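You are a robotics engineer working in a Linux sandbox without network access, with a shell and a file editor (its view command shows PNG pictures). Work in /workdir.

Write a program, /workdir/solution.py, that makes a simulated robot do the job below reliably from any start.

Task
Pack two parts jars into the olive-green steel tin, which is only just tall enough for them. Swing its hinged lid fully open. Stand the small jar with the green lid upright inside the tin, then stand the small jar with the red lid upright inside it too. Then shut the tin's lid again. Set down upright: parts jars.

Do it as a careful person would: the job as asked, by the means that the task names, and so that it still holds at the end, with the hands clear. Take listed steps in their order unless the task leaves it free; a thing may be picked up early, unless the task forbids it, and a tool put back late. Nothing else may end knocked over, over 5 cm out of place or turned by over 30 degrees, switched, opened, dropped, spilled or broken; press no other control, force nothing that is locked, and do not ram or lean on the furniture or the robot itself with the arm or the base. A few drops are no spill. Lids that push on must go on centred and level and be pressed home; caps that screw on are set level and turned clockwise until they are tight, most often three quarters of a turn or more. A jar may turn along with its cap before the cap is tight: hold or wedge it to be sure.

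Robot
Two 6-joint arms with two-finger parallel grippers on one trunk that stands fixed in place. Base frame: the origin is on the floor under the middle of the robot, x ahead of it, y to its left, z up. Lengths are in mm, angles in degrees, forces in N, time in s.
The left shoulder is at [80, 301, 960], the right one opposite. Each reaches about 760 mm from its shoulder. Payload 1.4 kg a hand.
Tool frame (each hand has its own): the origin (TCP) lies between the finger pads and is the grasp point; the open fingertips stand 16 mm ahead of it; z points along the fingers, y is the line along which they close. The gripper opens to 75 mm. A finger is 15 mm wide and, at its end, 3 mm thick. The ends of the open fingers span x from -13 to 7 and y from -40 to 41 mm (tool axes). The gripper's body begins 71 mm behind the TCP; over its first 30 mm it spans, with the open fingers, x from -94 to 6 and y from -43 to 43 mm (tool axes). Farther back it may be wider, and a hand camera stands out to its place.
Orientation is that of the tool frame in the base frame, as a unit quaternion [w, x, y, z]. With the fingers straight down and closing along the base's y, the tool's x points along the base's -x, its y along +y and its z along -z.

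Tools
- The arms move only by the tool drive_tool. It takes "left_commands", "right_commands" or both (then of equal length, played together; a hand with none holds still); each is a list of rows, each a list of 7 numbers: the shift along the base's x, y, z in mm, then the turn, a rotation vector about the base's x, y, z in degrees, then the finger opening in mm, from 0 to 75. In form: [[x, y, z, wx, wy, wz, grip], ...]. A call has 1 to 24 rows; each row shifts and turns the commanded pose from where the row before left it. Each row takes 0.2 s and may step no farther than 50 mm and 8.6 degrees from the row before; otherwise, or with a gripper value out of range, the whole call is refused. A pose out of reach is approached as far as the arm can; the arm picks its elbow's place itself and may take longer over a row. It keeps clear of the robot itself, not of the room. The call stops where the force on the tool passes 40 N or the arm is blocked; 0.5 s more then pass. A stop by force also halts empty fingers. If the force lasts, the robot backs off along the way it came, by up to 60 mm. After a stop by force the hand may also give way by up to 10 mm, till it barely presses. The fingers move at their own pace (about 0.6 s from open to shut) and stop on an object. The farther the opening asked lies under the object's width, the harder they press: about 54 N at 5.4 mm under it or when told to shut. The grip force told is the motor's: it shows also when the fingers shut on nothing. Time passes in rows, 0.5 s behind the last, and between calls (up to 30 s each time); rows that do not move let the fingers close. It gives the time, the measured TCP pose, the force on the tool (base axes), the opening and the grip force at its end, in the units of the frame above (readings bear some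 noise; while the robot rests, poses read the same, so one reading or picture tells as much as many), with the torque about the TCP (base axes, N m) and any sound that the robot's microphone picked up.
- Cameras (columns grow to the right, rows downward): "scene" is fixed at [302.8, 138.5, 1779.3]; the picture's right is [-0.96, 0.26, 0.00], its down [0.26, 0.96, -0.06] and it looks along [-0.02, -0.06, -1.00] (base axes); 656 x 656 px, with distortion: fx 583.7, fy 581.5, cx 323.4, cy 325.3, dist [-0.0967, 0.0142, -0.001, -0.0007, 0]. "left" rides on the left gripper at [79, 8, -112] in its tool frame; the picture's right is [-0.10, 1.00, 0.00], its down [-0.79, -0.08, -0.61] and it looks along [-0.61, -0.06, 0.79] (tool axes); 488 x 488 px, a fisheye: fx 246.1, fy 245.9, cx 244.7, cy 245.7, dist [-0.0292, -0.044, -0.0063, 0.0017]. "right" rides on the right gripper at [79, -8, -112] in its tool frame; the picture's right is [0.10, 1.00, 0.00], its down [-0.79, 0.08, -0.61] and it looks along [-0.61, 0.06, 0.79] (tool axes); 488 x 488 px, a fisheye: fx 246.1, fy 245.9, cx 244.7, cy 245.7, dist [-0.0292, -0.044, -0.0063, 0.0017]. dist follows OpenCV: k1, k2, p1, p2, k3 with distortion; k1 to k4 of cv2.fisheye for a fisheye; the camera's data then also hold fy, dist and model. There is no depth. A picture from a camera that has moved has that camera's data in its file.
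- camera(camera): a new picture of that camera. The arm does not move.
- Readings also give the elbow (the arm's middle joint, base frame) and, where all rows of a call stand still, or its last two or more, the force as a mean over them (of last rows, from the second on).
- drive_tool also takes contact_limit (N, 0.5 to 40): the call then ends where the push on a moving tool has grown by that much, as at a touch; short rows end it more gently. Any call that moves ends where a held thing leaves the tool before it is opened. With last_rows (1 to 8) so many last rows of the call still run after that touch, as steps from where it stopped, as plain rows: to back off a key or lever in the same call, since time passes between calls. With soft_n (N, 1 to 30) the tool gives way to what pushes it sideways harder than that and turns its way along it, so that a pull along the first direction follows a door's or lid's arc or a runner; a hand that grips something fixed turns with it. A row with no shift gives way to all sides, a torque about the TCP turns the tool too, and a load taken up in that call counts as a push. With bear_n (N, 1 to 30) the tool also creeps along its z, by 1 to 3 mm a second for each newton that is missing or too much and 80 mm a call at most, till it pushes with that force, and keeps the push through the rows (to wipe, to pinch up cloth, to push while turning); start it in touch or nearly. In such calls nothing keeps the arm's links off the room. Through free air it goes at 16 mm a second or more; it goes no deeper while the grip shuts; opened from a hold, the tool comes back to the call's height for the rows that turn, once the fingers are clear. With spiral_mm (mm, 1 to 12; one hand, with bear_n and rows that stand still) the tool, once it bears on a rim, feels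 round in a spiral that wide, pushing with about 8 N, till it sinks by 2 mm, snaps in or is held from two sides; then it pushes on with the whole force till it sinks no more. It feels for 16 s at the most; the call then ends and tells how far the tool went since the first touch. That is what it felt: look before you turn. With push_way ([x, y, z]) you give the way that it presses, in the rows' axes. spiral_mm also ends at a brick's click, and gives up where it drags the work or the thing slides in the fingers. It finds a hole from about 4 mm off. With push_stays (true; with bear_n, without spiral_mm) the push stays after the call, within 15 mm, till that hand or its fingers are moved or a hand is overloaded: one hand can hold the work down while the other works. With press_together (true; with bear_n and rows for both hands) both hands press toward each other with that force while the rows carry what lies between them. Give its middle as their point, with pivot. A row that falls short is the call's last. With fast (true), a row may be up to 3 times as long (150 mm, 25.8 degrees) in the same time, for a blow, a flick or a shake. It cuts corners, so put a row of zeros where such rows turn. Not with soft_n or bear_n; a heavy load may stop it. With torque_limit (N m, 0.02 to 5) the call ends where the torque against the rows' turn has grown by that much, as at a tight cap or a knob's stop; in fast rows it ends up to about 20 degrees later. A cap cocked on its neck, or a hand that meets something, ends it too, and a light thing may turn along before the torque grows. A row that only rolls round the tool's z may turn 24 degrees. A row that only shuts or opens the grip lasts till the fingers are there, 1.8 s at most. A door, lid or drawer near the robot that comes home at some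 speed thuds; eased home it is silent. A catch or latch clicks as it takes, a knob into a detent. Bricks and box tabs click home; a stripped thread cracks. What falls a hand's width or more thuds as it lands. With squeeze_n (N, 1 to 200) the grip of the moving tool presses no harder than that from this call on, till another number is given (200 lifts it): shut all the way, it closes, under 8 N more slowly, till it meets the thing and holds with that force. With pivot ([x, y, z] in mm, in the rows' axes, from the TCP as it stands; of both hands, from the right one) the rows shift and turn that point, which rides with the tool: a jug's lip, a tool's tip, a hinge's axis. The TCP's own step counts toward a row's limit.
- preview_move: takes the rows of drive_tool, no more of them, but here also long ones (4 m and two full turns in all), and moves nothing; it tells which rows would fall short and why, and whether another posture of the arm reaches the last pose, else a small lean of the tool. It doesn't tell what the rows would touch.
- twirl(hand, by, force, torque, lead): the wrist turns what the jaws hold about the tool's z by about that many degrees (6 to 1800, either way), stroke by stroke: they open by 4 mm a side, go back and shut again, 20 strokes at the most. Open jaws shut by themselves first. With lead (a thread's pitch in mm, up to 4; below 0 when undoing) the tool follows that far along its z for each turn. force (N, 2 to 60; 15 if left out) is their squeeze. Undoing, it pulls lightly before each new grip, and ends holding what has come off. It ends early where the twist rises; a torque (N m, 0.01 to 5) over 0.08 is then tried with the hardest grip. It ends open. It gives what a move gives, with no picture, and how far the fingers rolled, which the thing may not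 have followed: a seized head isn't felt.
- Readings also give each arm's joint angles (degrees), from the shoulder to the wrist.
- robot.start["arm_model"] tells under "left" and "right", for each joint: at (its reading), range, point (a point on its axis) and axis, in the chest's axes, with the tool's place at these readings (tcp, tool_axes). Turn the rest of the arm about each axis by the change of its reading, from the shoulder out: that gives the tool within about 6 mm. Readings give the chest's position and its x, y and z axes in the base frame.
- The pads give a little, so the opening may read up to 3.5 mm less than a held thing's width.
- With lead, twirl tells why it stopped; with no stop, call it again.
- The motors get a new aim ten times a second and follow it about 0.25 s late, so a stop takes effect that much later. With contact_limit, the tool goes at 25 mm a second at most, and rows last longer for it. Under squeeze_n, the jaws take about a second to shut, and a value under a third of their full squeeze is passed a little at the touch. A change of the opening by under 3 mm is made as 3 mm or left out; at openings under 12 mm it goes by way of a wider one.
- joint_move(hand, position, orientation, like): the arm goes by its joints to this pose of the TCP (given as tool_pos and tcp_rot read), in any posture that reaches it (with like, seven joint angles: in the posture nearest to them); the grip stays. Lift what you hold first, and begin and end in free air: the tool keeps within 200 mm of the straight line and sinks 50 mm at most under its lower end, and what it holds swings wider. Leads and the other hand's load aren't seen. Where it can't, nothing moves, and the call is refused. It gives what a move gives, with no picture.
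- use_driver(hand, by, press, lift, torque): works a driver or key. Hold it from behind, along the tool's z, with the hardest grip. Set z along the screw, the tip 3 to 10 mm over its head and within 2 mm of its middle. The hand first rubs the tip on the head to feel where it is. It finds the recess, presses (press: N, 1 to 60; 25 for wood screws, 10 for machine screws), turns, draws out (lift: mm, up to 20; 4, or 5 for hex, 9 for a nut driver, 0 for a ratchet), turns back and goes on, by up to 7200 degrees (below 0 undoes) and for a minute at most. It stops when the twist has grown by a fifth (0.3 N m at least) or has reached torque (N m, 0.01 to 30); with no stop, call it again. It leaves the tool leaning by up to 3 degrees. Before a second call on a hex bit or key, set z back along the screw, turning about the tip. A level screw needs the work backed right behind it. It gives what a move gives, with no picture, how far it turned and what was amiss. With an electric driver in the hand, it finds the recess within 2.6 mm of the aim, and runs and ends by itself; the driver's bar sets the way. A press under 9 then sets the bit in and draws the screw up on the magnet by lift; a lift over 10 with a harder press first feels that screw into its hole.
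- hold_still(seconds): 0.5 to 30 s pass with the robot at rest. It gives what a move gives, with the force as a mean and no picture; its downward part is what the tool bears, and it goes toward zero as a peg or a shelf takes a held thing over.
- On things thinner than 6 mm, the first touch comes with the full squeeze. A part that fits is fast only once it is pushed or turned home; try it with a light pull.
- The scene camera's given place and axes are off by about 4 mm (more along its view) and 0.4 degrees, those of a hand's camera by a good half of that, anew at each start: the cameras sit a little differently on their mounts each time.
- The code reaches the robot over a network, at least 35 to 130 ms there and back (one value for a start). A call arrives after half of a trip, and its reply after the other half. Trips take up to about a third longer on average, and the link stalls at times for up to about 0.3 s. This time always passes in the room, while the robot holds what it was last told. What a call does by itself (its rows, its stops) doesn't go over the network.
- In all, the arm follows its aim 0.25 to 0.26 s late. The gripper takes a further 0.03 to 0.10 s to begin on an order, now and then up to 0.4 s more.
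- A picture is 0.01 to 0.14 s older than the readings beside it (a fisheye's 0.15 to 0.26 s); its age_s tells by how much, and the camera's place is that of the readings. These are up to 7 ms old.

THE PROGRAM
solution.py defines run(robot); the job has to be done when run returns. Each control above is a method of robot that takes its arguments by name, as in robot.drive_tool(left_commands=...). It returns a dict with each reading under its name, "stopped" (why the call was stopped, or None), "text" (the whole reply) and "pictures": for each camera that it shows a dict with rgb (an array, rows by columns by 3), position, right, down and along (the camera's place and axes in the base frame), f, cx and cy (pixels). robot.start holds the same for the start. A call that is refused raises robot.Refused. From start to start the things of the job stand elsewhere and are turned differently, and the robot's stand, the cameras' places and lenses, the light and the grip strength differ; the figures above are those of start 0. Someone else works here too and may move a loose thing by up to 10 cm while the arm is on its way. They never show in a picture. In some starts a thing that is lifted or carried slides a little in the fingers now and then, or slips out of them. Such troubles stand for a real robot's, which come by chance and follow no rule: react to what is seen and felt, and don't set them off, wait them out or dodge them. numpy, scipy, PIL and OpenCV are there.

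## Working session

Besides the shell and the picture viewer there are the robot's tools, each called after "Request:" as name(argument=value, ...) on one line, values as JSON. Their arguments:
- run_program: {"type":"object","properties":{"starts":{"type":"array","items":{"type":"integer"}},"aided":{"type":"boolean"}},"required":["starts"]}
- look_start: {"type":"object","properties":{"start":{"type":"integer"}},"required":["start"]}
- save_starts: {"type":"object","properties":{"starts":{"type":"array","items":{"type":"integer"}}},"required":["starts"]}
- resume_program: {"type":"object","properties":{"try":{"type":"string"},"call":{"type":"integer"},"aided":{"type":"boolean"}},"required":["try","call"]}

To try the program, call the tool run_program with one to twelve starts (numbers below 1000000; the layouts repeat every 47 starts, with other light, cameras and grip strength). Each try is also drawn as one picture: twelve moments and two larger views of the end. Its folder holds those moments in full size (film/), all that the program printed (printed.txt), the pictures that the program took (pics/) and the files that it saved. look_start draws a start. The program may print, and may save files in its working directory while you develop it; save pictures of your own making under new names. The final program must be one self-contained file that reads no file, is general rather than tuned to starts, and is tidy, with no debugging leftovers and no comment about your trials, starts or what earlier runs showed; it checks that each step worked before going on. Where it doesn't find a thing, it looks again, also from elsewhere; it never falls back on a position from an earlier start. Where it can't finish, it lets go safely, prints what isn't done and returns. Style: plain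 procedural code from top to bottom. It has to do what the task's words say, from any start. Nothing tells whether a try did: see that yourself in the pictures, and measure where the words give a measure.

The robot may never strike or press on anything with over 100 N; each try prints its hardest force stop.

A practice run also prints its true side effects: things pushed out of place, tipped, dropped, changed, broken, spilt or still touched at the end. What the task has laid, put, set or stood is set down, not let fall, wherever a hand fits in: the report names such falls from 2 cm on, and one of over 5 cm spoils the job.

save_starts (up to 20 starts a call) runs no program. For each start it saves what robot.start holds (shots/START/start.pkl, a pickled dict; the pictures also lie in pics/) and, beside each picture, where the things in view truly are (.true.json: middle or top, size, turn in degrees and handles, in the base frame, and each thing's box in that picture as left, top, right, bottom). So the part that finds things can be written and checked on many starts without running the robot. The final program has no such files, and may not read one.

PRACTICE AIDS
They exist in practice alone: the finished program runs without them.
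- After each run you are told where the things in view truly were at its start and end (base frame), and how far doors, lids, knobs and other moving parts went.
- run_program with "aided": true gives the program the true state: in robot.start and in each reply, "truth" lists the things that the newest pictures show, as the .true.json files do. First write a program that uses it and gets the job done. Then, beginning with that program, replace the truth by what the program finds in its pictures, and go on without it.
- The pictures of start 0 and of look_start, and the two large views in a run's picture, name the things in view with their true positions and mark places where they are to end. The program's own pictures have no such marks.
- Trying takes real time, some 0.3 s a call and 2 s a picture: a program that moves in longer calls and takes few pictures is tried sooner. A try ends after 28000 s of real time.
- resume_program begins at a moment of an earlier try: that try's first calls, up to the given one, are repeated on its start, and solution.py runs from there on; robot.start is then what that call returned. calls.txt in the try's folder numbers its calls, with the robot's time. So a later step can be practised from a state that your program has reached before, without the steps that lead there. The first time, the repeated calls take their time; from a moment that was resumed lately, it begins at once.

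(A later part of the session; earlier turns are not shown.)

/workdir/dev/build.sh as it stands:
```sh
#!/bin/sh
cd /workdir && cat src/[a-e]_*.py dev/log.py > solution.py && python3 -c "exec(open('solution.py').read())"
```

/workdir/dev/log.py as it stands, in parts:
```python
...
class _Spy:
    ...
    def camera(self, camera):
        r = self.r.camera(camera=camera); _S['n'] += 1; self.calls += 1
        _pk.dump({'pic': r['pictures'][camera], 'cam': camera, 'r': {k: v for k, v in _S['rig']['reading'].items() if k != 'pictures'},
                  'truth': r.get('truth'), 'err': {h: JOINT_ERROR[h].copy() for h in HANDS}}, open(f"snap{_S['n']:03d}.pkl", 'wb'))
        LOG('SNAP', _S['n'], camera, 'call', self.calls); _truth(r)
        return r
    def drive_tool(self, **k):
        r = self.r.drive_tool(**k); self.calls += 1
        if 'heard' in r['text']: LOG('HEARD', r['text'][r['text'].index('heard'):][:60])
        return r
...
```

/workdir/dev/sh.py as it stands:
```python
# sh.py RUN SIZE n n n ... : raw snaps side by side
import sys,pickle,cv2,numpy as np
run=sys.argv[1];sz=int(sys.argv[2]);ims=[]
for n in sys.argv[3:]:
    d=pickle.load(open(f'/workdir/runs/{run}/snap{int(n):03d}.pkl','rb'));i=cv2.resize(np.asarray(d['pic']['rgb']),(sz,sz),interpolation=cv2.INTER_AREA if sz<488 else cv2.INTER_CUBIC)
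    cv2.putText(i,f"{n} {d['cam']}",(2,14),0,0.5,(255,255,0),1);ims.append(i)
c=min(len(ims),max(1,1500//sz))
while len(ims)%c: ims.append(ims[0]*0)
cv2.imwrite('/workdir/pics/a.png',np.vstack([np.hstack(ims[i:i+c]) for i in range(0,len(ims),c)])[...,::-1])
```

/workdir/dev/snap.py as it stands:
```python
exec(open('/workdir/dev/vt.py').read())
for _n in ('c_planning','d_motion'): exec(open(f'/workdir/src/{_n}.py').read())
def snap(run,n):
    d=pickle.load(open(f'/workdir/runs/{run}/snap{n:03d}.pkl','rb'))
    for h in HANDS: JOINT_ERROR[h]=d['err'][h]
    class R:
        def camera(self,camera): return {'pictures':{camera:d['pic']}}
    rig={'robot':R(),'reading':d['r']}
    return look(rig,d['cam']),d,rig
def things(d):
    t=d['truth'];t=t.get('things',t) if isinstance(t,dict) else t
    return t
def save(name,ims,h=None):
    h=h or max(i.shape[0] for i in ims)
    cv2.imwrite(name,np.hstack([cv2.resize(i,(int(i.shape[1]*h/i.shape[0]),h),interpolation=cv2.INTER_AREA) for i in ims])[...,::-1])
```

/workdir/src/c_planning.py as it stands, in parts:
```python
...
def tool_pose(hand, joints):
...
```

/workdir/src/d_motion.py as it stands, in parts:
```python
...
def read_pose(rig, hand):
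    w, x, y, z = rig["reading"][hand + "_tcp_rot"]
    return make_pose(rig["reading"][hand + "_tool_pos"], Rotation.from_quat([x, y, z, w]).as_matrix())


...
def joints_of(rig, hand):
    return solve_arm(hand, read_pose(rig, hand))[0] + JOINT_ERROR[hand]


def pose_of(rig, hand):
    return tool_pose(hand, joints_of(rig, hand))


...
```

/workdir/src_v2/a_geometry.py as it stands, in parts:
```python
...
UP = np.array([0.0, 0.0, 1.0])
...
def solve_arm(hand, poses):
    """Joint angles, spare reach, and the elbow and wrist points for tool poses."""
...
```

View /workdir/pics/a.png

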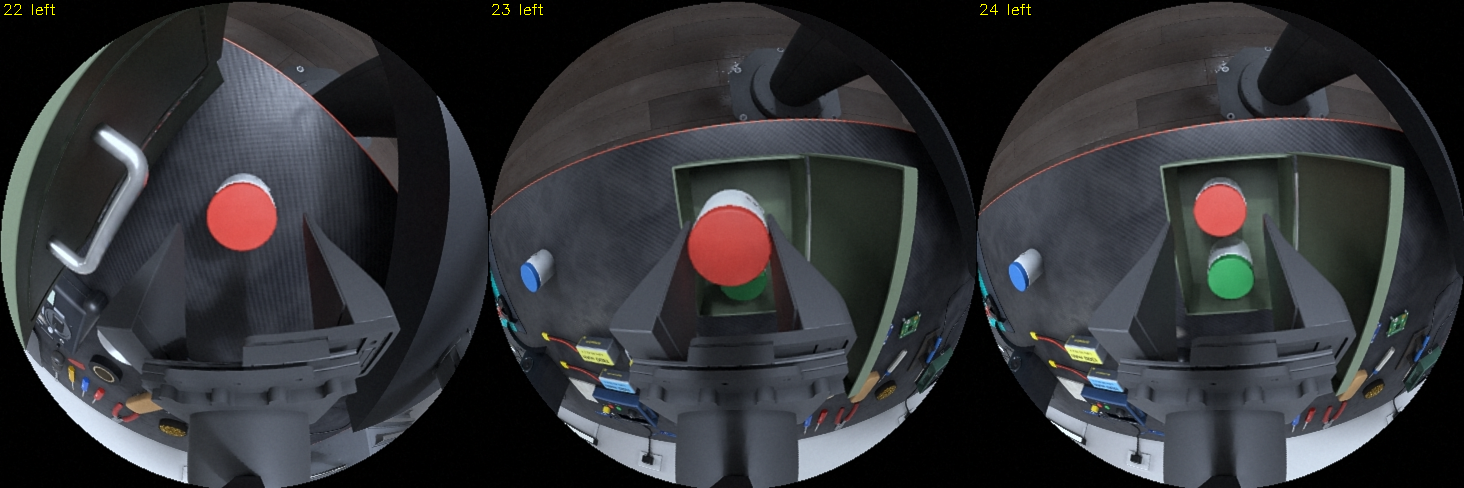

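```bash
cd /workdir; cat > dev/t27.py <<'E'
exec(open('/workdir/dev/snap.py').read())
import glob
for run in sorted(glob.glob('runs/01[012]_*')):
    L=[l.split() for l in open(run+'/log.txt')];out=[]
    for i,w in enumerate(L):
        if w[1]=='grip' and w[2]=='True':
            a=[x for x in L[:i] if x[1]=='SNAP'][-1];b=[x for x in L[i:] if x[1]=='SNAP']
            if not b: continue
            b=b[0];h=a[3]
            q=[]
            for n in (a[2],b[2]):
                d=pickle.load(open(f'{run}/snap{int(n):03d}.pkl','rb'));q.append(solve_arm(h,read_pose({'reading':d['r']},h))[0])
            P=tool_pose(h,np.linspace(q[0],q[1],21));ax=P[0,:3,:3].T@UP
            out.append(f"{np.degrees(np.arccos(np.clip((P[:,:3,:3]@ax)[:,2],-1,1))).max():.0f}")
    print(run[5:],','.join(out[:4]),end=' | ')
E
python3 dev/t27.py
```

```text
010_start0 26,1 | 010_start11  | 010_start12 1 | 010_start13  | 010_start14 1,1 | 010_start15 1,3 | 010_start16 14,1 | 010_start17 2 | 010_start18 1,17 | 010_start2 3,1,1,1 | 010_start5 0,3 | 010_start7 1,5 | 011_start49 0,1,0,1 | 011_start58 2,2 | 011_start59 1,7 | 011_start60 1,9 | 011_start64 1,3 | 011_start67 0,7 | 011_start68 34,2 | 011_start69 11,2 | 011_start70 12,3 | 011_start71 3,8 | 012_start25 13,1 | 012_start27 16,7 | 012_start28 17,14 | 012_start29 2,4 | 012_start30 13,4 | 012_start31 5,0 | 012_start32 1,1 | 012_start34 2,3 | 012_start35 1,1 | 012_start36 4,1 | 012_start37 7,9 | 012_start38 1,0 | 
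```

```bash
cd /workdir; python3 - <<'E'
import pickle,cv2,numpy as np
a,b=[np.asarray(pickle.load(open(f'runs/012_start32/snap{n:03d}.pkl','rb'))['pic']['rgb']) for n in (1,29)]
d=np.abs(cv2.GaussianBlur(a.astype(np.float32),(0,0),1)-cv2.GaussianBlur(b.astype(np.float32),(0,0),1)).max(2)
d=np.dstack([np.clip(d*6,0,255).astype(np.uint8)]*3)
im=np.hstack([cv2.resize(i[100:656,290:656],None,fx=1.4,fy=1.4,interpolation=cv2.INTER_CUBIC) for i in (a,b,d)])
cv2.imwrite('pics/a.png',im[...,::-1])
E
```

```text
(no output)
```

View /workdir/pics/a.png

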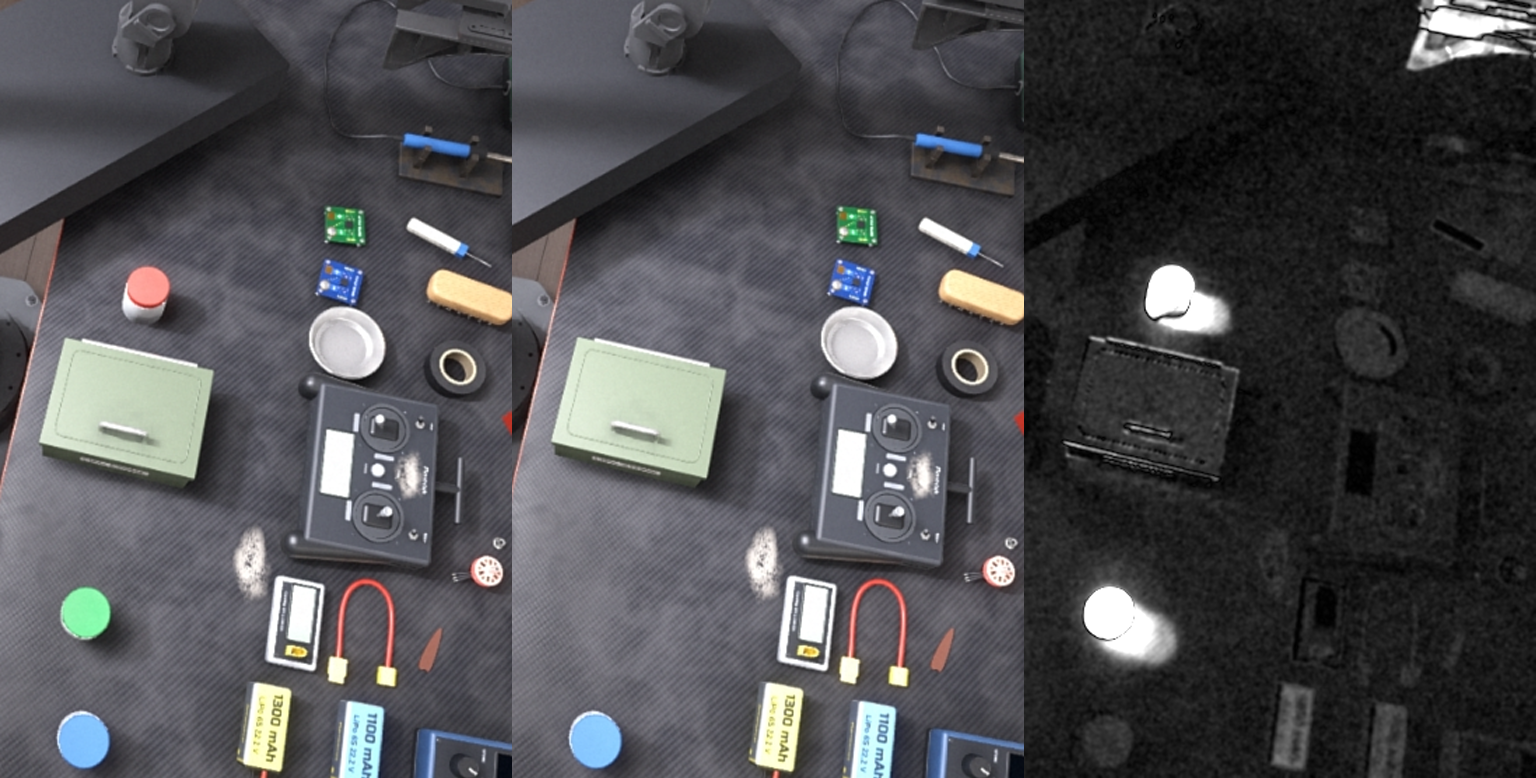

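```bash
cd /workdir; printf 'def run(robot):\n    pass\n' > solution.py; sed -n '43,66p' runs/012_start32/calls.txt | tr '\n' ';'
```

```text
43 89.2 s drive_tool;44 89.3 s camera;45 92.7 s drive_tool;46 98.2 s drive_tool;47 100.9 s drive_tool;48 101.0 s camera;49 102.9 s drive_tool;50 103.1 s camera;51 104.4 s drive_tool;52 106.0 s drive_tool;53 107.0 s drive_tool;54 108.4 s drive_tool;55 110.2 s drive_tool;56 111.3 s drive_tool;57 112.7 s drive_tool;58 115.5 s drive_tool;59 115.6 s camera;60 121.3 s drive_tool;61 122.3 s drive_tool;62 122.5 s camera;63 125.4 s drive_tool;64 127.8 s drive_tool;65 127.9 s camera;66 132.3 s drive_tool;
```

Request:
resume_program(try="012_start32", call=51)

```text
start 32: the program ran to its end; ended at 104 s after 0 calls; force stops 0; side effects: spare nut1 tipped; spare nut3 tipped; screw jar3 is still touched; screw jar3/cap is still touched; picture: runs/013_start32/film.png
truly, at the start (base frame, mm): battery tin lid middle [388.0, 53.0, 814.0], turned to -0.0 degrees (shut 0.0, open 100.0); M5 parts jar middle [526.0, -87.0, 777.0], turned -45.0 degrees; M3 parts jar middle [286.0, 153.0, 777.0], turned -45.0 degrees; red jar lid middle [286.0, 153.0, 802.0], turned -45.0 degrees; steel battery tin middle [384.0, 57.0, 781.0], turned 44.0 degrees; circuit board middle [385.0, 357.0, 756.0], turned -53.0 degrees; green jar lid middle [526.0, -87.0, 802.0], turned -45.0 degrees; parts dish middle [447.0, 309.0, 762.0], turned -45.0 degrees; radio throttle stick middle [536.0, 262.0, 811.0], turned to -25.0 degrees (shut -25.0, open 25.0); circuit board middle [332.0, 410.0, 756.0], turned -39.0 degrees; radio yaw gimbal middle [544.0, 270.0, 788.0], turned to 0.0 degrees (shut -25.0, open 25.0); radio arm switch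 middle [559.0, 302.0, 803.0], turned to -20.0 degrees (shut -20.0, open 20.0); radio power button middle [574.0, 235.0, 792.0], slid to -0.0 (shut 0.0, open 2.0); radio controller middle [579.0, 240.0, 774.0], turned -45.0 degrees; radio pitch stick middle [609.0, 205.0, 814.0], turned to -0.0 degrees (shut -25.0, open 25.0); radio roll gimbal middle [609.0, 205.0, 788.0], turned to 0.0 degrees (shut -25.0, open 25.0)
truly, at the end (base frame, mm): battery tin lid middle [337.0, 107.0, 875.0], turned to 99.4 degrees (shut 0.0, open 100.0); M5 parts jar middle [413.0, 79.0, 860.0], turned 15.0 degrees; steel battery tin top [384.0, 58.0, 752.0], turned 43.0 degrees; M3 parts jar middle [286.0, 153.0, 777.0], turned -45.0 degrees; green jar lid middle [413.0, 79.0, 886.0], turned 15.0 degrees; steel battery tin middle [384.0, 58.0, 781.0], turned 43.0 degrees; red jar lid middle [286.0, 153.0, 802.0], turned -45.0 degrees; radio throttle stick middle [536.0, 262.0, 811.0], turned to -25.0 degrees (shut -25.0, open 25.0); radio power button middle [574.0, 235.0, 792.0], slid to -0.0 (shut 0.0, open 2.0); radio controller middle [579.0, 240.0, 774.0], turned -45.0 degrees; radio pitch stick middle [609.0, 205.0, 814.0], turned to -0.0 degrees (shut -25.0, open 25.0); radio yaw gimbal middle [544.0, 270.0, 788.0], turned to 0.0 degrees (shut -25.0, open 25.0); radio roll gimbal middle [609.0, 205.0, 788.0], turned to 0.0 degrees (shut -25.0, open 25.0); parts dish middle [447.0, 309.0, 762.0], turned -45.0 degrees; battery checker middle [647.0, 82.0, 766.0], turned 45.0 degrees; circuit board middle [332.0, 410.0, 756.0], turned -39.0 degrees
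truly, parts that move: battery tin lid turns from 0 (shut) to 100 (open) degrees: -0 at the start, -0 to 99.4 on the way, 99.4 at the end; radio throttle stick turns from -25 (shut) to 25 (open) degrees: -25 at the start, -25 to -25 on the way, -25 at the end; radio yaw gimbal turns from -25 (shut) to 25 (open) degrees: 0 at the start, 0 to 0 on the way, 0 at the end; radio arm switch turns from -20 (shut) to 20 (open) degrees: -20 at the start, -20 to -20 on the way, -20 at the end; radio power button slides from 0 (shut) to 2 (open) mm: -0 at the start, -0 to -0 on the way, -0 at the end; radio pitch stick turns from -25 (shut) to 25 (open) degrees: -0 at the start, -0 to -0 on the way, -0 at the end; radio roll gimbal turns from -25 (shut) to 25 (open) degrees: 0 at the start, 0 to 0 on the way, 0 at the end; soldering station switch turns from -20 (shut) to 20 (open) degrees: -20 at the start, -20 to -20 on the way, -20 at the end
```

Request:
resume_program(try="012_start32", call=35)

```text
start 32: the program ran to its end; ended at 70 s after 0 calls; force stops 0; side effects: spare nut1 tipped; spare nut3 tipped; screw jar3 is still touched; screw jar3/cap is still touched; picture: runs/014_start32/film.png
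truly, at the start (base frame, mm): battery tin lid middle [388.0, 53.0, 814.0], turned to -0.0 degrees (shut 0.0, open 100.0); M5 parts jar middle [526.0, -87.0, 777.0], turned -45.0 degrees; M3 parts jar middle [286.0, 153.0, 777.0], turned -45.0 degrees; red jar lid middle [286.0, 153.0, 802.0], turned -45.0 degrees; steel battery tin middle [384.0, 57.0, 781.0], turned 44.0 degrees; circuit board middle [385.0, 357.0, 756.0], turned -53.0 degrees; green jar lid middle [526.0, -87.0, 802.0], turned -45.0 degrees; parts dish middle [447.0, 309.0, 762.0], turned -45.0 degrees; radio throttle stick middle [536.0, 262.0, 811.0], turned to -25.0 degrees (shut -25.0, open 25.0); circuit board middle [332.0, 410.0, 756.0], turned -39.0 degrees; radio yaw gimbal middle [544.0, 270.0, 788.0], turned to 0.0 degrees (shut -25.0, open 25.0); radio arm switch middle [559.0, 302.0, 803.0], turned to -20.0 degrees (shut -20.0, open 20.0); radio power button middle [574.0, 235.0, 792.0], slid to -0.0 (shut 0.0, open 2.0); radio controller middle [579.0, 240.0, 774.0], turned -45.0 degrees; radio pitch stick middle [609.0, 205.0, 814.0], turned to -0.0 degrees (shut -25.0, open 25.0); radio roll gimbal middle [609.0, 205.0, 788.0], turned to 0.0 degrees (shut -25.0, open 25.0)
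truly, at the end (base frame, mm): battery tin lid middle [337.0, 107.0, 875.0], turned to 99.4 degrees (shut 0.0, open 100.0); M5 parts jar middle [525.0, -87.0, 803.0], turned -42.0 degrees; steel battery tin top [384.0, 58.0, 752.0], turned 43.0 degrees; M3 parts jar middle [286.0, 153.0, 777.0], turned -45.0 degrees; green jar lid middle [525.0, -85.0, 828.0], turned -42.0 degrees; blue jar lid middle [618.0, -151.0, 802.0], turned -45.0 degrees; M2 parts jar middle [618.0, -151.0, 777.0], turned -45.0 degrees; steel battery tin middle [384.0, 58.0, 781.0], turned 43.0 degrees; yellow battery middle [704.0, -3.0, 768.0], turned -45.0 degrees; battery checker middle [647.0, 82.0, 766.0], turned 45.0 degrees; yellow battery black lead middle [774.0, -76.0, 758.0]; charge lead plug middle [706.0, 89.0, 754.0], turned -135.0 degrees; yellow battery red lead middle [779.0, -70.0, 762.0]; circuit board middle [332.0, 410.0, 756.0], turned -39.0 degrees; soldering iron middle [348.0, 589.0, 790.0], turned 45.0 degrees; charge lead middle [685.0, 146.0, 753.0]
truly, parts that move: battery tin lid turns from 0 (shut) to 100 (open) degrees: -0 at the start, -0 to 99.4 on the way, 99.4 at the end; radio throttle stick turns from -25 (shut) to 25 (open) degrees: -25 at the start, -25 to -25 on the way, -25 at the end; radio yaw gimbal turns from -25 (shut) to 25 (open) degrees: 0 at the start, 0 to 0 on the way, 0 at the end; radio arm switch turns from -20 (shut) to 20 (open) degrees: -20 at the start, -20 to -20 on the way, -20 at the end; radio power button slides from 0 (shut) to 2 (open) mm: -0 at the start, -0 to -0 on the way, -0 at the end; radio pitch stick turns from -25 (shut) to 25 (open) degrees: -0 at the start, -0 to -0 on the way, -0 at the end; radio roll gimbal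 turns from -25 (shut) to 25 (open) degrees: 0 at the start, 0 to 0 on the way, 0 at the end; soldering station switch turns from -20 (shut) to 20 (open) degrees: -20 at the start, -20 to -20 on the way, -20 at the end
```

Request:
resume_program(try="012_start32", call=33)

```text
start 32: the program ran to its end; ended at 67 s after 0 calls; force stops 0; side effects: none; picture: runs/015_start32/film.png
truly, at the start (base frame, mm): battery tin lid middle [388.0, 53.0, 814.0], turned to -0.0 degrees (shut 0.0, open 100.0); M5 parts jar middle [526.0, -87.0, 777.0], turned -45.0 degrees; M3 parts jar middle [286.0, 153.0, 777.0], turned -45.0 degrees; red jar lid middle [286.0, 153.0, 802.0], turned -45.0 degrees; steel battery tin middle [384.0, 57.0, 781.0], turned 44.0 degrees; circuit board middle [385.0, 357.0, 756.0], turned -53.0 degrees; green jar lid middle [526.0, -87.0, 802.0], turned -45.0 degrees; parts dish middle [447.0, 309.0, 762.0], turned -45.0 degrees; radio throttle stick middle [536.0, 262.0, 811.0], turned to -25.0 degrees (shut -25.0, open 25.0); circuit board middle [332.0, 410.0, 756.0], turned -39.0 degrees; radio yaw gimbal middle [544.0, 270.0, 788.0], turned to 0.0 degrees (shut -25.0, open 25.0); radio arm switch middle [559.0, 302.0, 803.0], turned to -20.0 degrees (shut -20.0, open 20.0); radio power button middle [574.0, 235.0, 792.0], slid to -0.0 (shut 0.0, open 2.0); radio controller middle [579.0, 240.0, 774.0], turned -45.0 degrees; radio pitch stick middle [609.0, 205.0, 814.0], turned to -0.0 degrees (shut -25.0, open 25.0); radio roll gimbal middle [609.0, 205.0, 788.0], turned to 0.0 degrees (shut -25.0, open 25.0)
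truly, at the end (base frame, mm): battery tin lid middle [337.0, 107.0, 875.0], turned to 99.4 degrees (shut 0.0, open 100.0); M5 parts jar middle [526.0, -87.0, 777.0], turned -45.0 degrees; steel battery tin top [384.0, 58.0, 752.0], turned 43.0 degrees; M3 parts jar middle [286.0, 153.0, 777.0], turned -45.0 degrees; green jar lid middle [526.0, -87.0, 802.0], turned -45.0 degrees; blue jar lid middle [618.0, -151.0, 802.0], turned -45.0 degrees; M2 parts jar middle [618.0, -151.0, 777.0], turned -45.0 degrees; yellow battery middle [704.0, -3.0, 768.0], turned -45.0 degrees; steel battery tin middle [384.0, 58.0, 781.0], turned 43.0 degrees; battery checker middle [647.0, 82.0, 766.0], turned 45.0 degrees; yellow battery black lead middle [774.0, -76.0, 758.0]; charge lead plug middle [706.0, 89.0, 754.0], turned -135.0 degrees; yellow battery red lead middle [779.0, -70.0, 762.0]; circuit board middle [332.0, 410.0, 756.0], turned -39.0 degrees; soldering iron middle [348.0, 589.0, 790.0], turned 45.0 degrees; charge lead middle [685.0, 146.0, 753.0]
truly, parts that move: battery tin lid turns from 0 (shut) to 100 (open) degrees: -0 at the start, -0 to 99.4 on the way, 99.4 at the end; radio throttle stick turns from -25 (shut) to 25 (open) degrees: -25 at the start, -25 to -25 on the way, -25 at the end; radio yaw gimbal turns from -25 (shut) to 25 (open) degrees: 0 at the start, 0 to 0 on the way, 0 at the end; radio arm switch turns from -20 (shut) to 20 (open) degrees: -20 at the start, -20 to -20 on the way, -20 at the end; radio power button slides from 0 (shut) to 2 (open) mm: -0 at the start, -0 to -0 on the way, -0 at the end; radio pitch stick turns from -25 (shut) to 25 (open) degrees: -0 at the start, -0 to -0 on the way, -0 at the end; radio roll gimbal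 turns from -25 (shut) to 25 (open) degrees: 0 at the start, 0 to 0 on the way, 0 at the end; soldering station switch turns from -20 (shut) to 20 (open) degrees: -20 at the start, -20 to -20 on the way, -20 at the end
```

```bash
cd /workdir; cat > solution.py <<'E'
def run(robot):
    def go(rows,**k):
        r=robot.drive_tool(right_commands=rows,**k);print(round(r['t'],1),r['right_width'],r['right_gripper_force'],r['right_tool_pos']);return r
    z=[0]*6
    go([z+[58]]*2)
    go([z+[0]]*3,squeeze_n=4)
    go([z+[0]]*2,squeeze_n=20)
    go([[0,0,8,0,0,0,0]]*4+[z+[0]])
E
```

```text
(no output)
```

Request:
resume_program(try="012_start32", call=33)

```text
start 32: the program ran to its end; ended at 73 s after 4 calls; force stops 0; side effects: screw jar3 is still touched; screw jar3/cap is still touched; picture: runs/016_start32/film.png
truly, at the start (base frame, mm): battery tin lid middle [388.0, 53.0, 814.0], turned to -0.0 degrees (shut 0.0, open 100.0); M5 parts jar middle [526.0, -87.0, 777.0], turned -45.0 degrees; M3 parts jar middle [286.0, 153.0, 777.0], turned -45.0 degrees; red jar lid middle [286.0, 153.0, 802.0], turned -45.0 degrees; steel battery tin middle [384.0, 57.0, 781.0], turned 44.0 degrees; circuit board middle [385.0, 357.0, 756.0], turned -53.0 degrees; green jar lid middle [526.0, -87.0, 802.0], turned -45.0 degrees; parts dish middle [447.0, 309.0, 762.0], turned -45.0 degrees; radio throttle stick middle [536.0, 262.0, 811.0], turned to -25.0 degrees (shut -25.0, open 25.0); circuit board middle [332.0, 410.0, 756.0], turned -39.0 degrees; radio yaw gimbal middle [544.0, 270.0, 788.0], turned to 0.0 degrees (shut -25.0, open 25.0); radio arm switch middle [559.0, 302.0, 803.0], turned to -20.0 degrees (shut -20.0, open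 20.0); radio power button middle [574.0, 235.0, 792.0], slid to -0.0 (shut 0.0, open 2.0); radio controller middle [579.0, 240.0, 774.0], turned -45.0 degrees; radio pitch stick middle [609.0, 205.0, 814.0], turned to -0.0 degrees (shut -25.0, open 25.0); radio roll gimbal middle [609.0, 205.0, 788.0], turned to 0.0 degrees (shut -25.0, open 25.0)
truly, at the end (base frame, mm): battery tin lid middle [337.0, 107.0, 875.0], turned to 99.4 degrees (shut 0.0, open 100.0); M5 parts jar middle [526.0, -87.0, 809.0], turned -42.0 degrees; steel battery tin top [384.0, 58.0, 752.0], turned 43.0 degrees; M3 parts jar middle [286.0, 153.0, 777.0], turned -45.0 degrees; green jar lid middle [527.0, -85.0, 834.0], turned -42.0 degrees; blue jar lid middle [618.0, -151.0, 802.0], turned -45.0 degrees; M2 parts jar middle [618.0, -151.0, 777.0], turned -45.0 degrees; steel battery tin middle [384.0, 58.0, 781.0], turned 43.0 degrees; yellow battery middle [704.0, -3.0, 768.0], turned -45.0 degrees; battery checker middle [647.0, 82.0, 766.0], turned 45.0 degrees; yellow battery black lead middle [774.0, -76.0, 758.0]; charge lead plug middle [706.0, 89.0, 754.0], turned -135.0 degrees; yellow battery red lead middle [779.0, -70.0, 762.0]; circuit board middle [332.0, 410.0, 756.0], turned -39.0 degrees; soldering iron middle [348.0, 589.0, 790.0], turned 45.0 degrees; blue battery middle [767.0, 60.0, 766.0], turned -45.0 degrees
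truly, parts that move: battery tin lid turns from 0 (shut) to 100 (open) degrees: -0 at the start, -0 to 99.4 on the way, 99.4 at the end; radio throttle stick turns from -25 (shut) to 25 (open) degrees: -25 at the start, -25 to -25 on the way, -25 at the end; radio yaw gimbal turns from -25 (shut) to 25 (open) degrees: 0 at the start, 0 to 0 on the way, 0 at the end; radio arm switch turns from -20 (shut) to 20 (open) degrees: -20 at the start, -20 to -20 on the way, -20 at the end; radio power button slides from 0 (shut) to 2 (open) mm: -0 at the start, -0 to -0 on the way, -0 at the end; radio pitch stick turns from -25 (shut) to 25 (open) degrees: -0 at the start, -0 to -0 on the way, -0 at the end; radio roll gimbal turns from -25 (shut) to 25 (open) degrees: 0 at the start, 0 to 0 on the way, 0 at the end
67.8 58.1 0.1 [522.7, -75.3, 791.2]
70.2 43.6 7.9 [524.8, -74.7, 793.5]
71.2 43.6 17.6 [525.0, -74.9, 793.7]
72.9 43.6 17.5 [523.4, -75.8, 824.2]
```

```bash
cd /workdir; sh dev/build.sh; f(){ grep -v "TRUTH\|travel" runs/012_start$1/log.txt | sed -n "$2" | cut -c1-170; echo; }; f 27 '52,75p'; f 35 '1,32p'; f 37 '1,12p'; f 38 '1,28p'
```

```text
 147.2 locate_jar green 1.00 1.00 [-1.8 0.1 -0.1] [ 0. -0.9 -0. ]
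 154.0 SNAP 18 scene call 71
 154.0 survey () ([ 585.2 -137.2] 166.70 101.90) {green:[ 558.3 -123.9 808. ] red:[417.5 -48.7 808. ] blue:[ 751.8 -352.4 808. ]}
 154.0 NOTE transfer red right 0.75 in_tin 35.00
 160.1 SNAP 19 right call 73
 160.1 locate_jar red 1.00 1.00 [13.8 -0. 4.9] [-1.4 -0. -0. ]
 162.8 SNAP 20 right call 76
 162.8 locate_jar red 1.00 1.00 [1.5 0.5 0.1] [-1.8 -0.1 0. ]
 166.8 grip True 44.90 52.80 [-0.3 0.2 -1.7]
 172.2 SNAP 21 right call 82
 172.2 locate_jar red 0.85 1.00 [ 2.1 0.7 -0.5] [-0.9 -1. 0. ]
 172.2 locate_tin 0.94 0.58 [16.7 3.1 5. ] [-0.7 1.7 -0.2] 100.94
 172.2 calibrate right [ 0.6 -1. 0.6 -3.2 0.1 3.1]
 172.2 release 1.87
 173.7 lowered False 44.90 [-6.4 -2.2 58.6] (12.60 5.10 -0.60)
 180.0 SNAP 22 right call 86
 180.0 locate_jar red 0.89 1.00 [-0.6 -0.1 -0.9] [ 0.3 0.1 -0. ]
 180.0 locate_tin 0.97 0.66 [19.5 6.5 10.3] [ 0.4 -1.5 -0.3] 100.78
 180.0 release 2.59
 183.7 SNAP 23 right call 88
 183.7 locate_jar red 0.89 1.00 [0.8 0.4 0.4] [-0.2 0.1 -0. ]
 183.7 locate_tin 0.86 0.47 [-14.9 -3.4 -8.2] [-0.5 1.1 0.3] 100.16
 183.7 release 1.62
 194.2 lowered True 44.60 [ 1.3 0.5 -2.9] (0.70 0.10 2.70)

   7.4 SNAP 1 scene call 3
   7.4 survey () ([ 533.9 -105.1] 142.17 1.40) {green:[ 615.5 -189. 808. ] red:[375.7 54.7 808. ] blue:[ 707.6 -253.8 808. ]}
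   7.4 tin place 3.48
  20.0 SNAP 2 right call 6
  20.0 locate_tin 0.93 0.93 [9.4 6.7 2.9] [ 1.3 -0.5 -1.5] 0.13
  20.0 calibrate right [ 0.1 0.1 0.3 0.5 -0.4 -1.5]
  24.5 SNAP 3 right call 11
  24.5 locate_tin 0.94 0.83 [ 0.4 -1.4 0.1] [ 0.1 -0.1 -0.1] 0.32
  30.6 pinch True 5.60 [-0. 0.3 -0.2]
  34.2 led True 5.60 [ 8.5 -0.3 0.1]
  37.9 SNAP 4 right call 20
  37.9 locate_tin 0.93 0.85 [ 7.6 -0.2 0.4] [0.1 0.2 0.4] 0.44
  44.7 SNAP 5 scene call 23
  44.7 survey () ([ 522.2 -106.9] 142.24 1.31) {green:[ 615.6 -189.1 808. ] red:[375.5 54.7 808. ] blue:[ 707.7 -253.7 808. ]}
  44.7 tin place 3.44
  54.6 SNAP 6 right call 26
  54.6 locate_tin 0.93 0.93 [ 4.3 1.5 -0.5] [0.4 0.4 0.1] 0.47
  54.6 calibrate right [ 0.2 0. 0.4 0.6 -0.6 -1.4]
  56.2 SNAP 7 right call 28
  56.2 locate_tin 0.94 0.84 [-0.6 -0.3 -0.1] [-0.1 -0.1 0.1] 0.47
  61.2 pinch True 5.60 [ 1.3 1.2 -0.6]
  65.0 led True 5.60 [-0.2 0.6 0.5]
  68.7 SNAP 8 right call 36
  68.7 locate_tin 0.94 0.87 [-0.5 -0.1 1.2] [ 0.1 -0.1 1.2] 0.33
  75.7 SNAP 9 scene call 39
  75.7 survey () ([ 521.7 -107.5] 128.60 1.30) {green:[ 615.6 -189.1 808. ] red:[375.6 54.7 808. ] blue:[ 707.6 -253.8 808. ]}
  75.7 tin place 1.27
  85.1 SNAP 10 right call 42
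  85.1 locate_tin 0.93 0.92 [ 3.8 0.8 -0. ] [ 0.3 0.1 -0.1] 0.41
  85.1 calibrate right [ 0.2 -0. 0.4 0.6 -0.7 -1.4]
  89.7 SNAP 11 right call 47
  89.7 locate_tin 0.95 0.82 [ 0.5 -1.1 0.5] [-0.1 -0. 0. ] 0.42

   7.0 SNAP 1 scene call 3
   7.0 survey () ([471.6 -25.1] 179.03 1.54) {green:[679.9 -56.6 808. ] red:[437.5 187.5 808. ] blue:[ 773.1 -121.2 808. ]}
   7.0 tin place 1.69
  14.3 SNAP 2 right call 5
  14.3 locate_tin 0.91 0.84 [ 6. 25.6 4.8] [ 1.6 -3. -0.9] 0.28
  21.3 SNAP 3 scene call 8
  21.3 survey () ([471.5 -25.2] 178.98 1.62) {green:[679.9 -56.6 808. ] red:[437.6 187.6 808. ] blue:[ 773.2 -121.2 808. ]}
  21.3 tin place 2.01
  28.3 SNAP 4 right call 10
  28.3 locate_tin 0.88 0.85 [ 1.4 27.4 13.5] [ 2.1 -2.9 -1.4] 0.14
  28.3 calibrate right [-0.7 0.6 0.8 1.2 0.6 -1.7]
  32.9 SNAP 5 right call 15

   7.3 SNAP 1 scene call 3
   7.3 survey () ([482.3 98.2] 52.01 0.50) {green:[558. -47.3 808. ] red:[317.1 192.3 808. ] blue:[ 649.9 -110.4 808. ]}
   7.3 tin place 0.85
  14.9 SNAP 2 left call 5
  14.9 locate_tin 0.98 0.83 [ 9.7 -9.1 2.1] [ 0. -1.5 1.6] 0.16
  14.9 calibrate left [ 0.2 0.1 0.3 0.8 -0.4 1.5]
  17.6 SNAP 3 left call 8
  17.6 locate_tin 0.95 0.82 [-0. -1.2 0.6] [ 0.1 0. -0. ] 0.25
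  24.1 pinch True 5.80 [0.1 0.3 0.6]
  30.9 SNAP 4 left call 15
  30.9 locate_tin 0.97 0.77 [ 0.2 0.9 -2.5] [-0.8 0.8 0.7] 85.37
  34.2 led True 5.80 [ 3.6 -0.7 0.4]
  38.1 SNAP 5 left call 19
  38.1 locate_tin 0.86 0.89 [-0.3 1.4 -1. ] [ 0.1 -0.2 -0.1] 96.02
  43.1 SNAP 6 scene call 21
  43.1 survey () ([482.8 98. ] 52.08 99.44) {green:[558. -47.3 808. ] red:[317.1 192.3 808. ] blue:[ 649.9 -110.4 808. ]}
  48.0 SNAP 7 left call 23
  48.0 locate_tin 0.85 0.91 [-1.6 -7.3 -3.9] [-0.5 0.6 0.5] 96.88
  48.0 calibrate left [ 0.3 0.1 0.1 0.5 -0.6 1.9]
  52.8 SNAP 8 left call 28
  52.8 locate_tin 0.87 0.87 [2.9 1.6 1.3] [ 0.2 -0. 0. ] 96.92
  59.8 pinch True 5.80 [-0.6 0.2 0.5]
  60.8 SNAP 9 left call 35
  60.8 locate_tin 0.94 0.78 [-1.6 0.1 0.3] [-0.2 0.1 0. ] 91.42
  63.4 led True 5.80 [ 2.2 -1.3 2.9]
  67.2 SNAP 10 left call 39
  67.2 locate_tin 0.86 0.90 [-2.5 4.4 -0.8] [0.4 0. 0.6] 95.34
  71.8 SNAP 11 scene call 41
```

```bash
cd /workdir; grep -v "TRUTH" runs/012_start27/log.txt | awk '$1>160 && $1<200' | cut -c1-170; sed -n '82,92p' runs/012_start27/calls.txt | tr '\n' ';'; python3 dev/sh.py 012_start27 488 21 22 23; python3 - <<'E'
exec(open('/workdir/dev/snap.py').read())
for n in (20,21,22,23,24):
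    v,d,rig=snap('012_start27',n);r=d['r'];print(n,r['right_tool_pos'],r['right_joint angles'],solve_arm('right',read_pose(rig,'right'))[0].round(1),r['right_force'],r['right_elbow'])
E
```

```text
 160.1 SNAP 19 right call 73
 160.1 locate_jar red 1.00 1.00 [13.8 -0. 4.9] [-1.4 -0. -0. ]
 162.8 SNAP 20 right call 76
 162.8 locate_jar red 1.00 1.00 [1.5 0.5 0.1] [-1.8 -0.1 0. ]
 166.8 grip True 44.90 52.80 [-0.3 0.2 -1.7]
 168.4 travel right 1.00 25.85 19.68 19.68 [[ 436. -73. 954.] [ 492. -71. 940.] [ 538. -86. 951.] [ 615. -136. 879.]]
 172.2 SNAP 21 right call 82
 172.2 locate_jar red 0.85 1.00 [ 2.1 0.7 -0.5] [-0.9 -1. 0. ]
 172.2 locate_tin 0.94 0.58 [16.7 3.1 5. ] [-0.7 1.7 -0.2] 100.94
 172.2 calibrate right [ 0.6 -1. 0.6 -3.2 0.1 3.1]
 172.2 release 1.87
 173.7 lowered False 44.90 [-6.4 -2.2 58.6] (12.60 5.10 -0.60)
 176.3 travel right 1.00 -15.77 -15.77 17.96 [[ 527. -118. 962.] [ 532. -135. 987.] [ 541. -134. 952.] [ 625. -131. 879.]]
 180.0 SNAP 22 right call 86
 180.0 locate_jar red 0.89 1.00 [-0.6 -0.1 -0.9] [ 0.3 0.1 -0. ]
 180.0 locate_tin 0.97 0.66 [19.5 6.5 10.3] [ 0.4 -1.5 -0.3] 100.78
 180.0 release 2.59
 180.0 travel right 1.00 -0.05 -0.05 18.45 [[ 579. -113. 965.] [ 533. -114. 975.] [ 592. -73. 945.] [ 640. -124. 892.]]
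 183.7 SNAP 23 right call 88
 183.7 locate_jar red 0.89 1.00 [0.8 0.4 0.4] [-0.2 0.1 -0. ]
 183.7 locate_tin 0.86 0.47 [-14.9 -3.4 -8.2] [-0.5 1.1 0.3] 100.16
 183.7 release 1.62
 194.2 lowered True 44.60 [ 1.3 0.5 -2.9] (0.70 0.10 2.70)
 199.4 SNAP 24 right call 100
 199.4 locate_jar red 1.00 1.00 [ 5.2 0.7 -1.9] [ 0.7 3.4 -0. ]
 199.4 travel right 1.00 18.49 18.49 79.75 [[ 586. -91. 968.] [ 425. -345. 1116.] [ 396. -433. 1085.] [ 260. -440. 1017.]]
82 172.2 s camera;83 173.7 s drive_tool;84 176.3 s drive_tool;85 180.0 s drive_tool;86 180.1 s camera;87 183.7 s drive_tool;88 183.8 s camera;89 185.3 s drive_tool;90 186.3 s drive_tool;91 187.3 s drive_tool;92 188.3 s drive_tool;20 [409.2, -44.7, 821.3] [43.9, 47.8, 0.0, 74.9, 64.0, 124.8, 92.4] [ 44.   47.7  75.   63.9 -34.7  92.4] [2.2, 3.5, 0.2] [215.0, -149.8, 1136.8]
21 [604.7, -146.8, 863.5] [19.3, 57.3, 0.0, 48.5, 47.7, 108.8, 25.2] [ 19.3  57.2  48.6  47.6 -18.8  25.3] [-13.1, -6.2, -2.1] [288.1, -220.0, 1103.1]
22 [612.9, -143.9, 863.7] [18.6, 65.8, 0.0, 31.3, 58.2, 105.1, 21.0] [ 18.6  65.8  31.2  58.3 -15.1  21. ] [-15.4, -5.8, -2.9] [306.9, -217.1, 1067.9]
23 [629.7, -138.8, 878.0] [19.4, 64.0, 0.0, 33.5, 52.5, 108.1, 20.4] [ 19.4  64.2  33.   52.8 -18.1  20.4] [-9.9, -3.2, -1.8] [302.9, -215.0, 1075.8]
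24 [625.9, -134.5, 860.7] [18.7, 61.4, 0.0, 42.0, 45.8, 101.4, 10.9] [ 18.7  61.4  42.1  45.7 -11.4  10.9] [1.1, 0.1, -1.7] [299.0, -219.1, 1086.0]
```

View /workdir/pics/a.png

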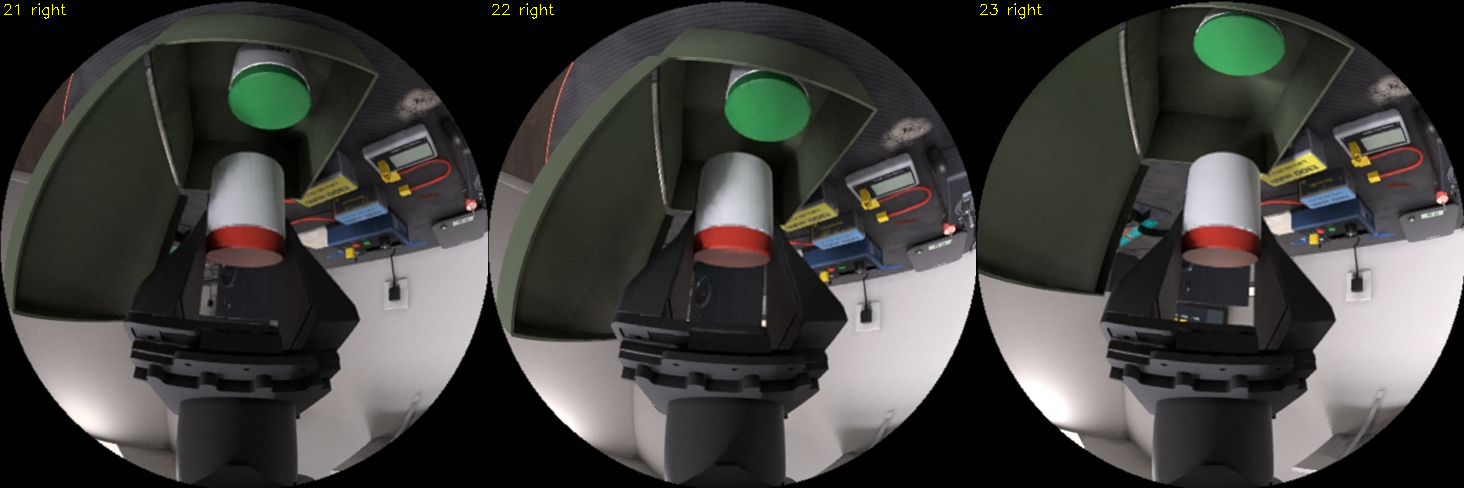

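```bash
cd /workdir; python3 - <<'E'
exec(open('/workdir/dev/snap.py').read())
np.set_printoptions(precision=1,suppress=True)
for n in range(10,25):
    v,d,rig=snap('012_start27',n)
    if d['cam']!='right': continue
    r=d['r'];P=pose_of(rig,'right');print(n,r['t'],d['err']['right'],P[:3,3],P[:3,2].round(2),joints_of(rig,'right'),d['pic'].get('age_s'),r['right_force'],r['right_moment'])
print(r['text'])
for n in (21,22,23): print(snap('012_start27',n)[1]['r']['text'][:200])
E
grep -v "TRUTH" runs/012_start27/log.txt | awk '$1>100 && $1<160' | cut -c1-170
```

```text
11 101.5 [ 0.2 -0.9 -0.2 -2.3  0.1  2.6] [ 626.3 -331.5  837.4] [ 0.5  0.6 -0.7] [-11.9  54.4  65.8  30.4  42.1 -50.5] 0.243 [-0.4, -0.4, 1.4] [-0.07, 0.06, 0.01]
12 106.3 [ 0.2 -0.9 -0.2 -2.3  0.1  2.6] [ 657.3 -300.7  820. ] [ 0.5  0.6 -0.6] [ -8.2  62.1  55.6  29.7  40.6 -46.1] 0.216 [1.1, -0.3, 0.4] [0.01, 0.02, 0.0]
13 119.8 [ 0.2 -0.9 -0.2 -2.3  0.1  2.6] [ 616.  -146.9  884.6] [ 0.7 -0.3 -0.6] [ 22.4  46.3  71.3  22.7 -33.1  33.6] 0.248 [-11.9, -6.4, -1.3] [0.04, -0.04, -0.04]
15 133.7 [ 0.2 -0.9 -0.2 -2.3  0.1  2.6] [ 553.7 -121.7  875.4] [ 0.8 -0.2 -0.6] [ 27.5  33.8  96.6   6.  -31.3  26.9] 0.241 [0.4, 0.1, 1.8] [-0.03, 0.09, 0.07]
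16 135.7 [ 0.5 -1.1  0.3 -2.8  0.1  2.9] [ 570.1 -117.4  878.2] [ 0.8 -0.1 -0.6] [ 26.1  35.8  92.7   6.3 -27.1  23.3] 0.247 [-3.9, -1.5, -0.5] [0.02, -0.06, -0.02]
17 147.2 [ 0.5 -1.1  0.3 -2.8  0.1  2.9] [ 573.8 -119.5  876.1] [ 0.8 -0.2 -0.6] [ 26.5  37.8  89.3   9.7 -30.8  27.7] 0.232 [0.2, -0.8, -2.7] [0.02, -0.04, 0.01]
19 160.1 [ 0.5 -1.1  0.3 -2.8  0.1  2.9] [391.4 -17.5 846.7] [ 0.4 -0.4 -0.8] [ 48.1  44.6  74.3  67.1 -34.2 100. ] 0.244 [1.9, 0.3, 2.3] [0.01, 0.08, 0.04]
20 162.8 [ 0.5 -1.1  0.3 -2.8  0.1  2.9] [417.4 -31.2 827.5] [ 0.4 -0.4 -0.8] [ 44.4  46.6  75.2  61.2 -34.6  95.3] 0.247 [2.2, 3.5, 0.2] [0.03, 0.05, -0.01]
21 172.2 [ 0.5 -1.1  0.3 -2.8  0.1  2.9] [ 614.7 -135.7  876.5] [ 0.6 -0.1 -0.8] [ 19.8  56.1  48.9  44.8 -18.7  28.2] 0.218 [-13.1, -6.2, -2.1] [0.04, -0.04, 0.0]
22 180.0 [ 0.6 -1.   0.6 -3.2  0.1  3.1] [ 623.3 -131.4  873.7] [ 0.5 -0.1 -0.8] [ 19.2  64.9  31.8  55.  -15.   24.1] 0.236 [-15.4, -5.8, -2.9] [-0.02, -0.13, -0.06]
23 183.7 [ 0.6 -1.   0.6 -3.2  0.1  3.1] [ 639.4 -126.2  889.1] [ 0.6 -0.1 -0.8] [ 20.   63.2  33.6  49.6 -18.   23.4] 0.24 [-9.9, -3.2, -1.8] [0.01, -0.04, -0.05]
24 199.4 [ 0.6 -1.   0.6 -3.2  0.1  3.1] [ 635.2 -122.   871.9] [ 0.6 -0.  -0.8] [ 19.3  60.4  42.7  42.5 -11.3  14. ] 0.245 [1.1, 0.1, -1.7] [0.0, -0.03, -0.01]
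t: 199.4
left_tool_pos: [259.4, 440.0, 1018.3]
left_tcp_rot: [0.085, -0.3, 0.95, 0.028]
left_force: [-0.4, 0.0, 0.5]
left_moment: [0.01, 0.0, 0.03]
left_width: 74.9
left_gripper_force: 0.1
left_joint angles: [-35.0, -5.5, 0.0, 100.2, 75.0, 90.2, 0.1]
left_elbow: [55.9, 297.1, 1223.1]
right_tool_pos: [625.9, -134.5, 860.7]
right_tcp_rot: [0.28, -0.039, 0.959, -0.025]
right_force: [1.1, 0.1, -1.7]
right_moment: [0.0, -0.03, -0.01]
right_width: 54.7
right_gripper_force: 0.1
right_joint angles: [18.7, 61.4, 0.0, 42.0, 45.8, 101.4, 10.9]
right_elbow: [299.0, -219.1, 1086.0]
right joints allow a turn about the tool's z of: [110.0, -130.0]
chest position: [-0.1, -0.0, 960.1]
chest axes: [[1.0, 0.0, 0.0], [0.0, 1.0, 0.0], [0.0, 0.0, 1.0]]
t: 172.2
left_tool_pos: [259.4, 440.0, 1018.2]
left_tcp_rot: [0.085, -0.3, 0.95, 0.028]
left_force: [-0.5, 0.4, 0.7]
left_moment: [0.0, 0.05, 0.03]
left_width: 74.9
left_gripper_force: 0.1
left_joint 
t: 180.0
left_tool_pos: [259.4, 440.1, 1018.2]
left_tcp_rot: [0.085, -0.3, 0.95, 0.028]
left_force: [0.5, -1.0, -0.5]
left_moment: [-0.02, 0.04, -0.01]
left_width: 74.9
left_gripper_force: 0.1
left_jo
t: 183.7
left_tool_pos: [259.4, 440.0, 1018.2]
left_tcp_rot: [0.085, -0.3, 0.95, 0.028]
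left_force: [0.5, 1.0, 0.1]
left_moment: [0.01, 0.04, -0.02]
left_width: 74.9
left_gripper_force: 0.0
left_joint
 101.5 SNAP 11 right call 39
 101.5 locate_jar green 1.00 1.00 [14. 9.9 2.6] [ 1. -0.1 -0. ]
 106.3 SNAP 12 right call 44
 106.3 locate_jar green 0.93 1.00 [ 1.5 -0.1 0.7] [ 0.4 -0.2 0. ]
 113.0 grip True 44.40 52.90 [ 0.1 1.2 -1.2]
 114.5 travel right 1.00 12.78 8.05 19.21 [[ 658. -302. 814.] [ 591. -298. 973.] [ 626. -139. 1007.] [ 620. -145. 878.]]
 119.8 SNAP 13 right call 52
 119.8 locate_jar green 0.91 1.00 [ 3.2 0.8 -0.2] [ 2.1 1.6 -0. ]
 119.8 locate_tin 0.86 0.43 [30.2 3.9 15.3] [-0.6 -0.2 -0.3] 100.94
 119.8 travel right 1.00 24.98 24.98 79.75 [[ 583. -138. 1018.] [ 473. -362. 1088.] [ 359. -425. 1057.] [ 260. -440. 1017.]]
 126.5 SNAP 14 scene call 55
 126.5 survey () ([ 586.5 -136.6] 166.73 100.67) {red:[417.5 -48.8 808. ] blue:[ 751.8 -352.4 808. ]}
 126.5 release 1.11
 126.5 travel right 1.00 79.72 18.00 18.00 [[ 278. -437. 1053.] [ 476. -390. 1073.] [ 558. -124. 1008.] [ 553. -122. 877.]]
 133.7 SNAP 15 right call 58
 133.7 locate_jar green 0.93 1.00 [ 0. -0.2 0.3] [-1.1 0.3 0.1]
 133.7 locate_tin 0.90 0.60 [14.7 0.4 -0.5] [-1.1 1.6 -0.5] 100.05
 133.7 calibrate right [ 0.5 -1.1 0.3 -2.8 0.1 2.9]
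 133.7 release 1.77
 133.7 travel right 1.00 16.06 16.06 17.97 [[ 553. -120. 876.] [ 560. -119. 877.] [ 568. -118. 877.] [ 568. -118. 877.]]
 135.7 SNAP 16 right call 60
 135.7 locate_jar green 1.00 1.00 [-0.1 -0.2 -0.1] [-0.1 -0.2 -0. ]
 135.7 locate_tin 0.95 0.72 [ 0.9 -2.1 0.2] [ 0. 0.4 -0.1] 100.57
 135.7 release 1.17
 141.9 lowered True 44.40 [ 3.1 -0.5 -0.4] (0.10 0.10 4.30)
 147.2 SNAP 17 right call 68
 147.2 locate_jar green 1.00 1.00 [-1.8 0.1 -0.1] [ 0. -0.9 -0. ]
 147.2 travel right 1.00 21.69 21.69 79.75 [[ 558. -76. 964.] [ 503. -299. 1027.] [ 291. -417. 1057.] [ 260. -440. 1017.]]
 154.0 SNAP 18 scene call 71
 154.0 survey () ([ 585.2 -137.2] 166.70 101.90) {green:[ 558.3 -123.9 808. ] red:[417.5 -48.7 808. ] blue:[ 751.8 -352.4 808. ]}
 154.0 NOTE transfer red right 0.75 in_tin 35.00
 154.0 travel right 1.00 79.70 39.26 39.26 [[ 285. -436. 1064.] [ 417. -276. 1022.] [ 402. -44. 911.] [ 391. -18. 850.]]
```

```bash
cd /workdir; cat > solution.py <<'E'
import pickle
def run(robot):
    def show(r): print(round(r['t'],2),r['right_tool_pos'],r['right_force'],r['right_joint angles'])
    show(robot.start)
    for n in range(1,4):
        r=robot.camera(camera='right');show(r)
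        pickle.dump(r['pictures']['right'],open(f'p{n}.pkl','wb'))
        r=robot.drive_tool(right_commands=[[0]*7]);show(r)
E
```

```text
(no output)
```

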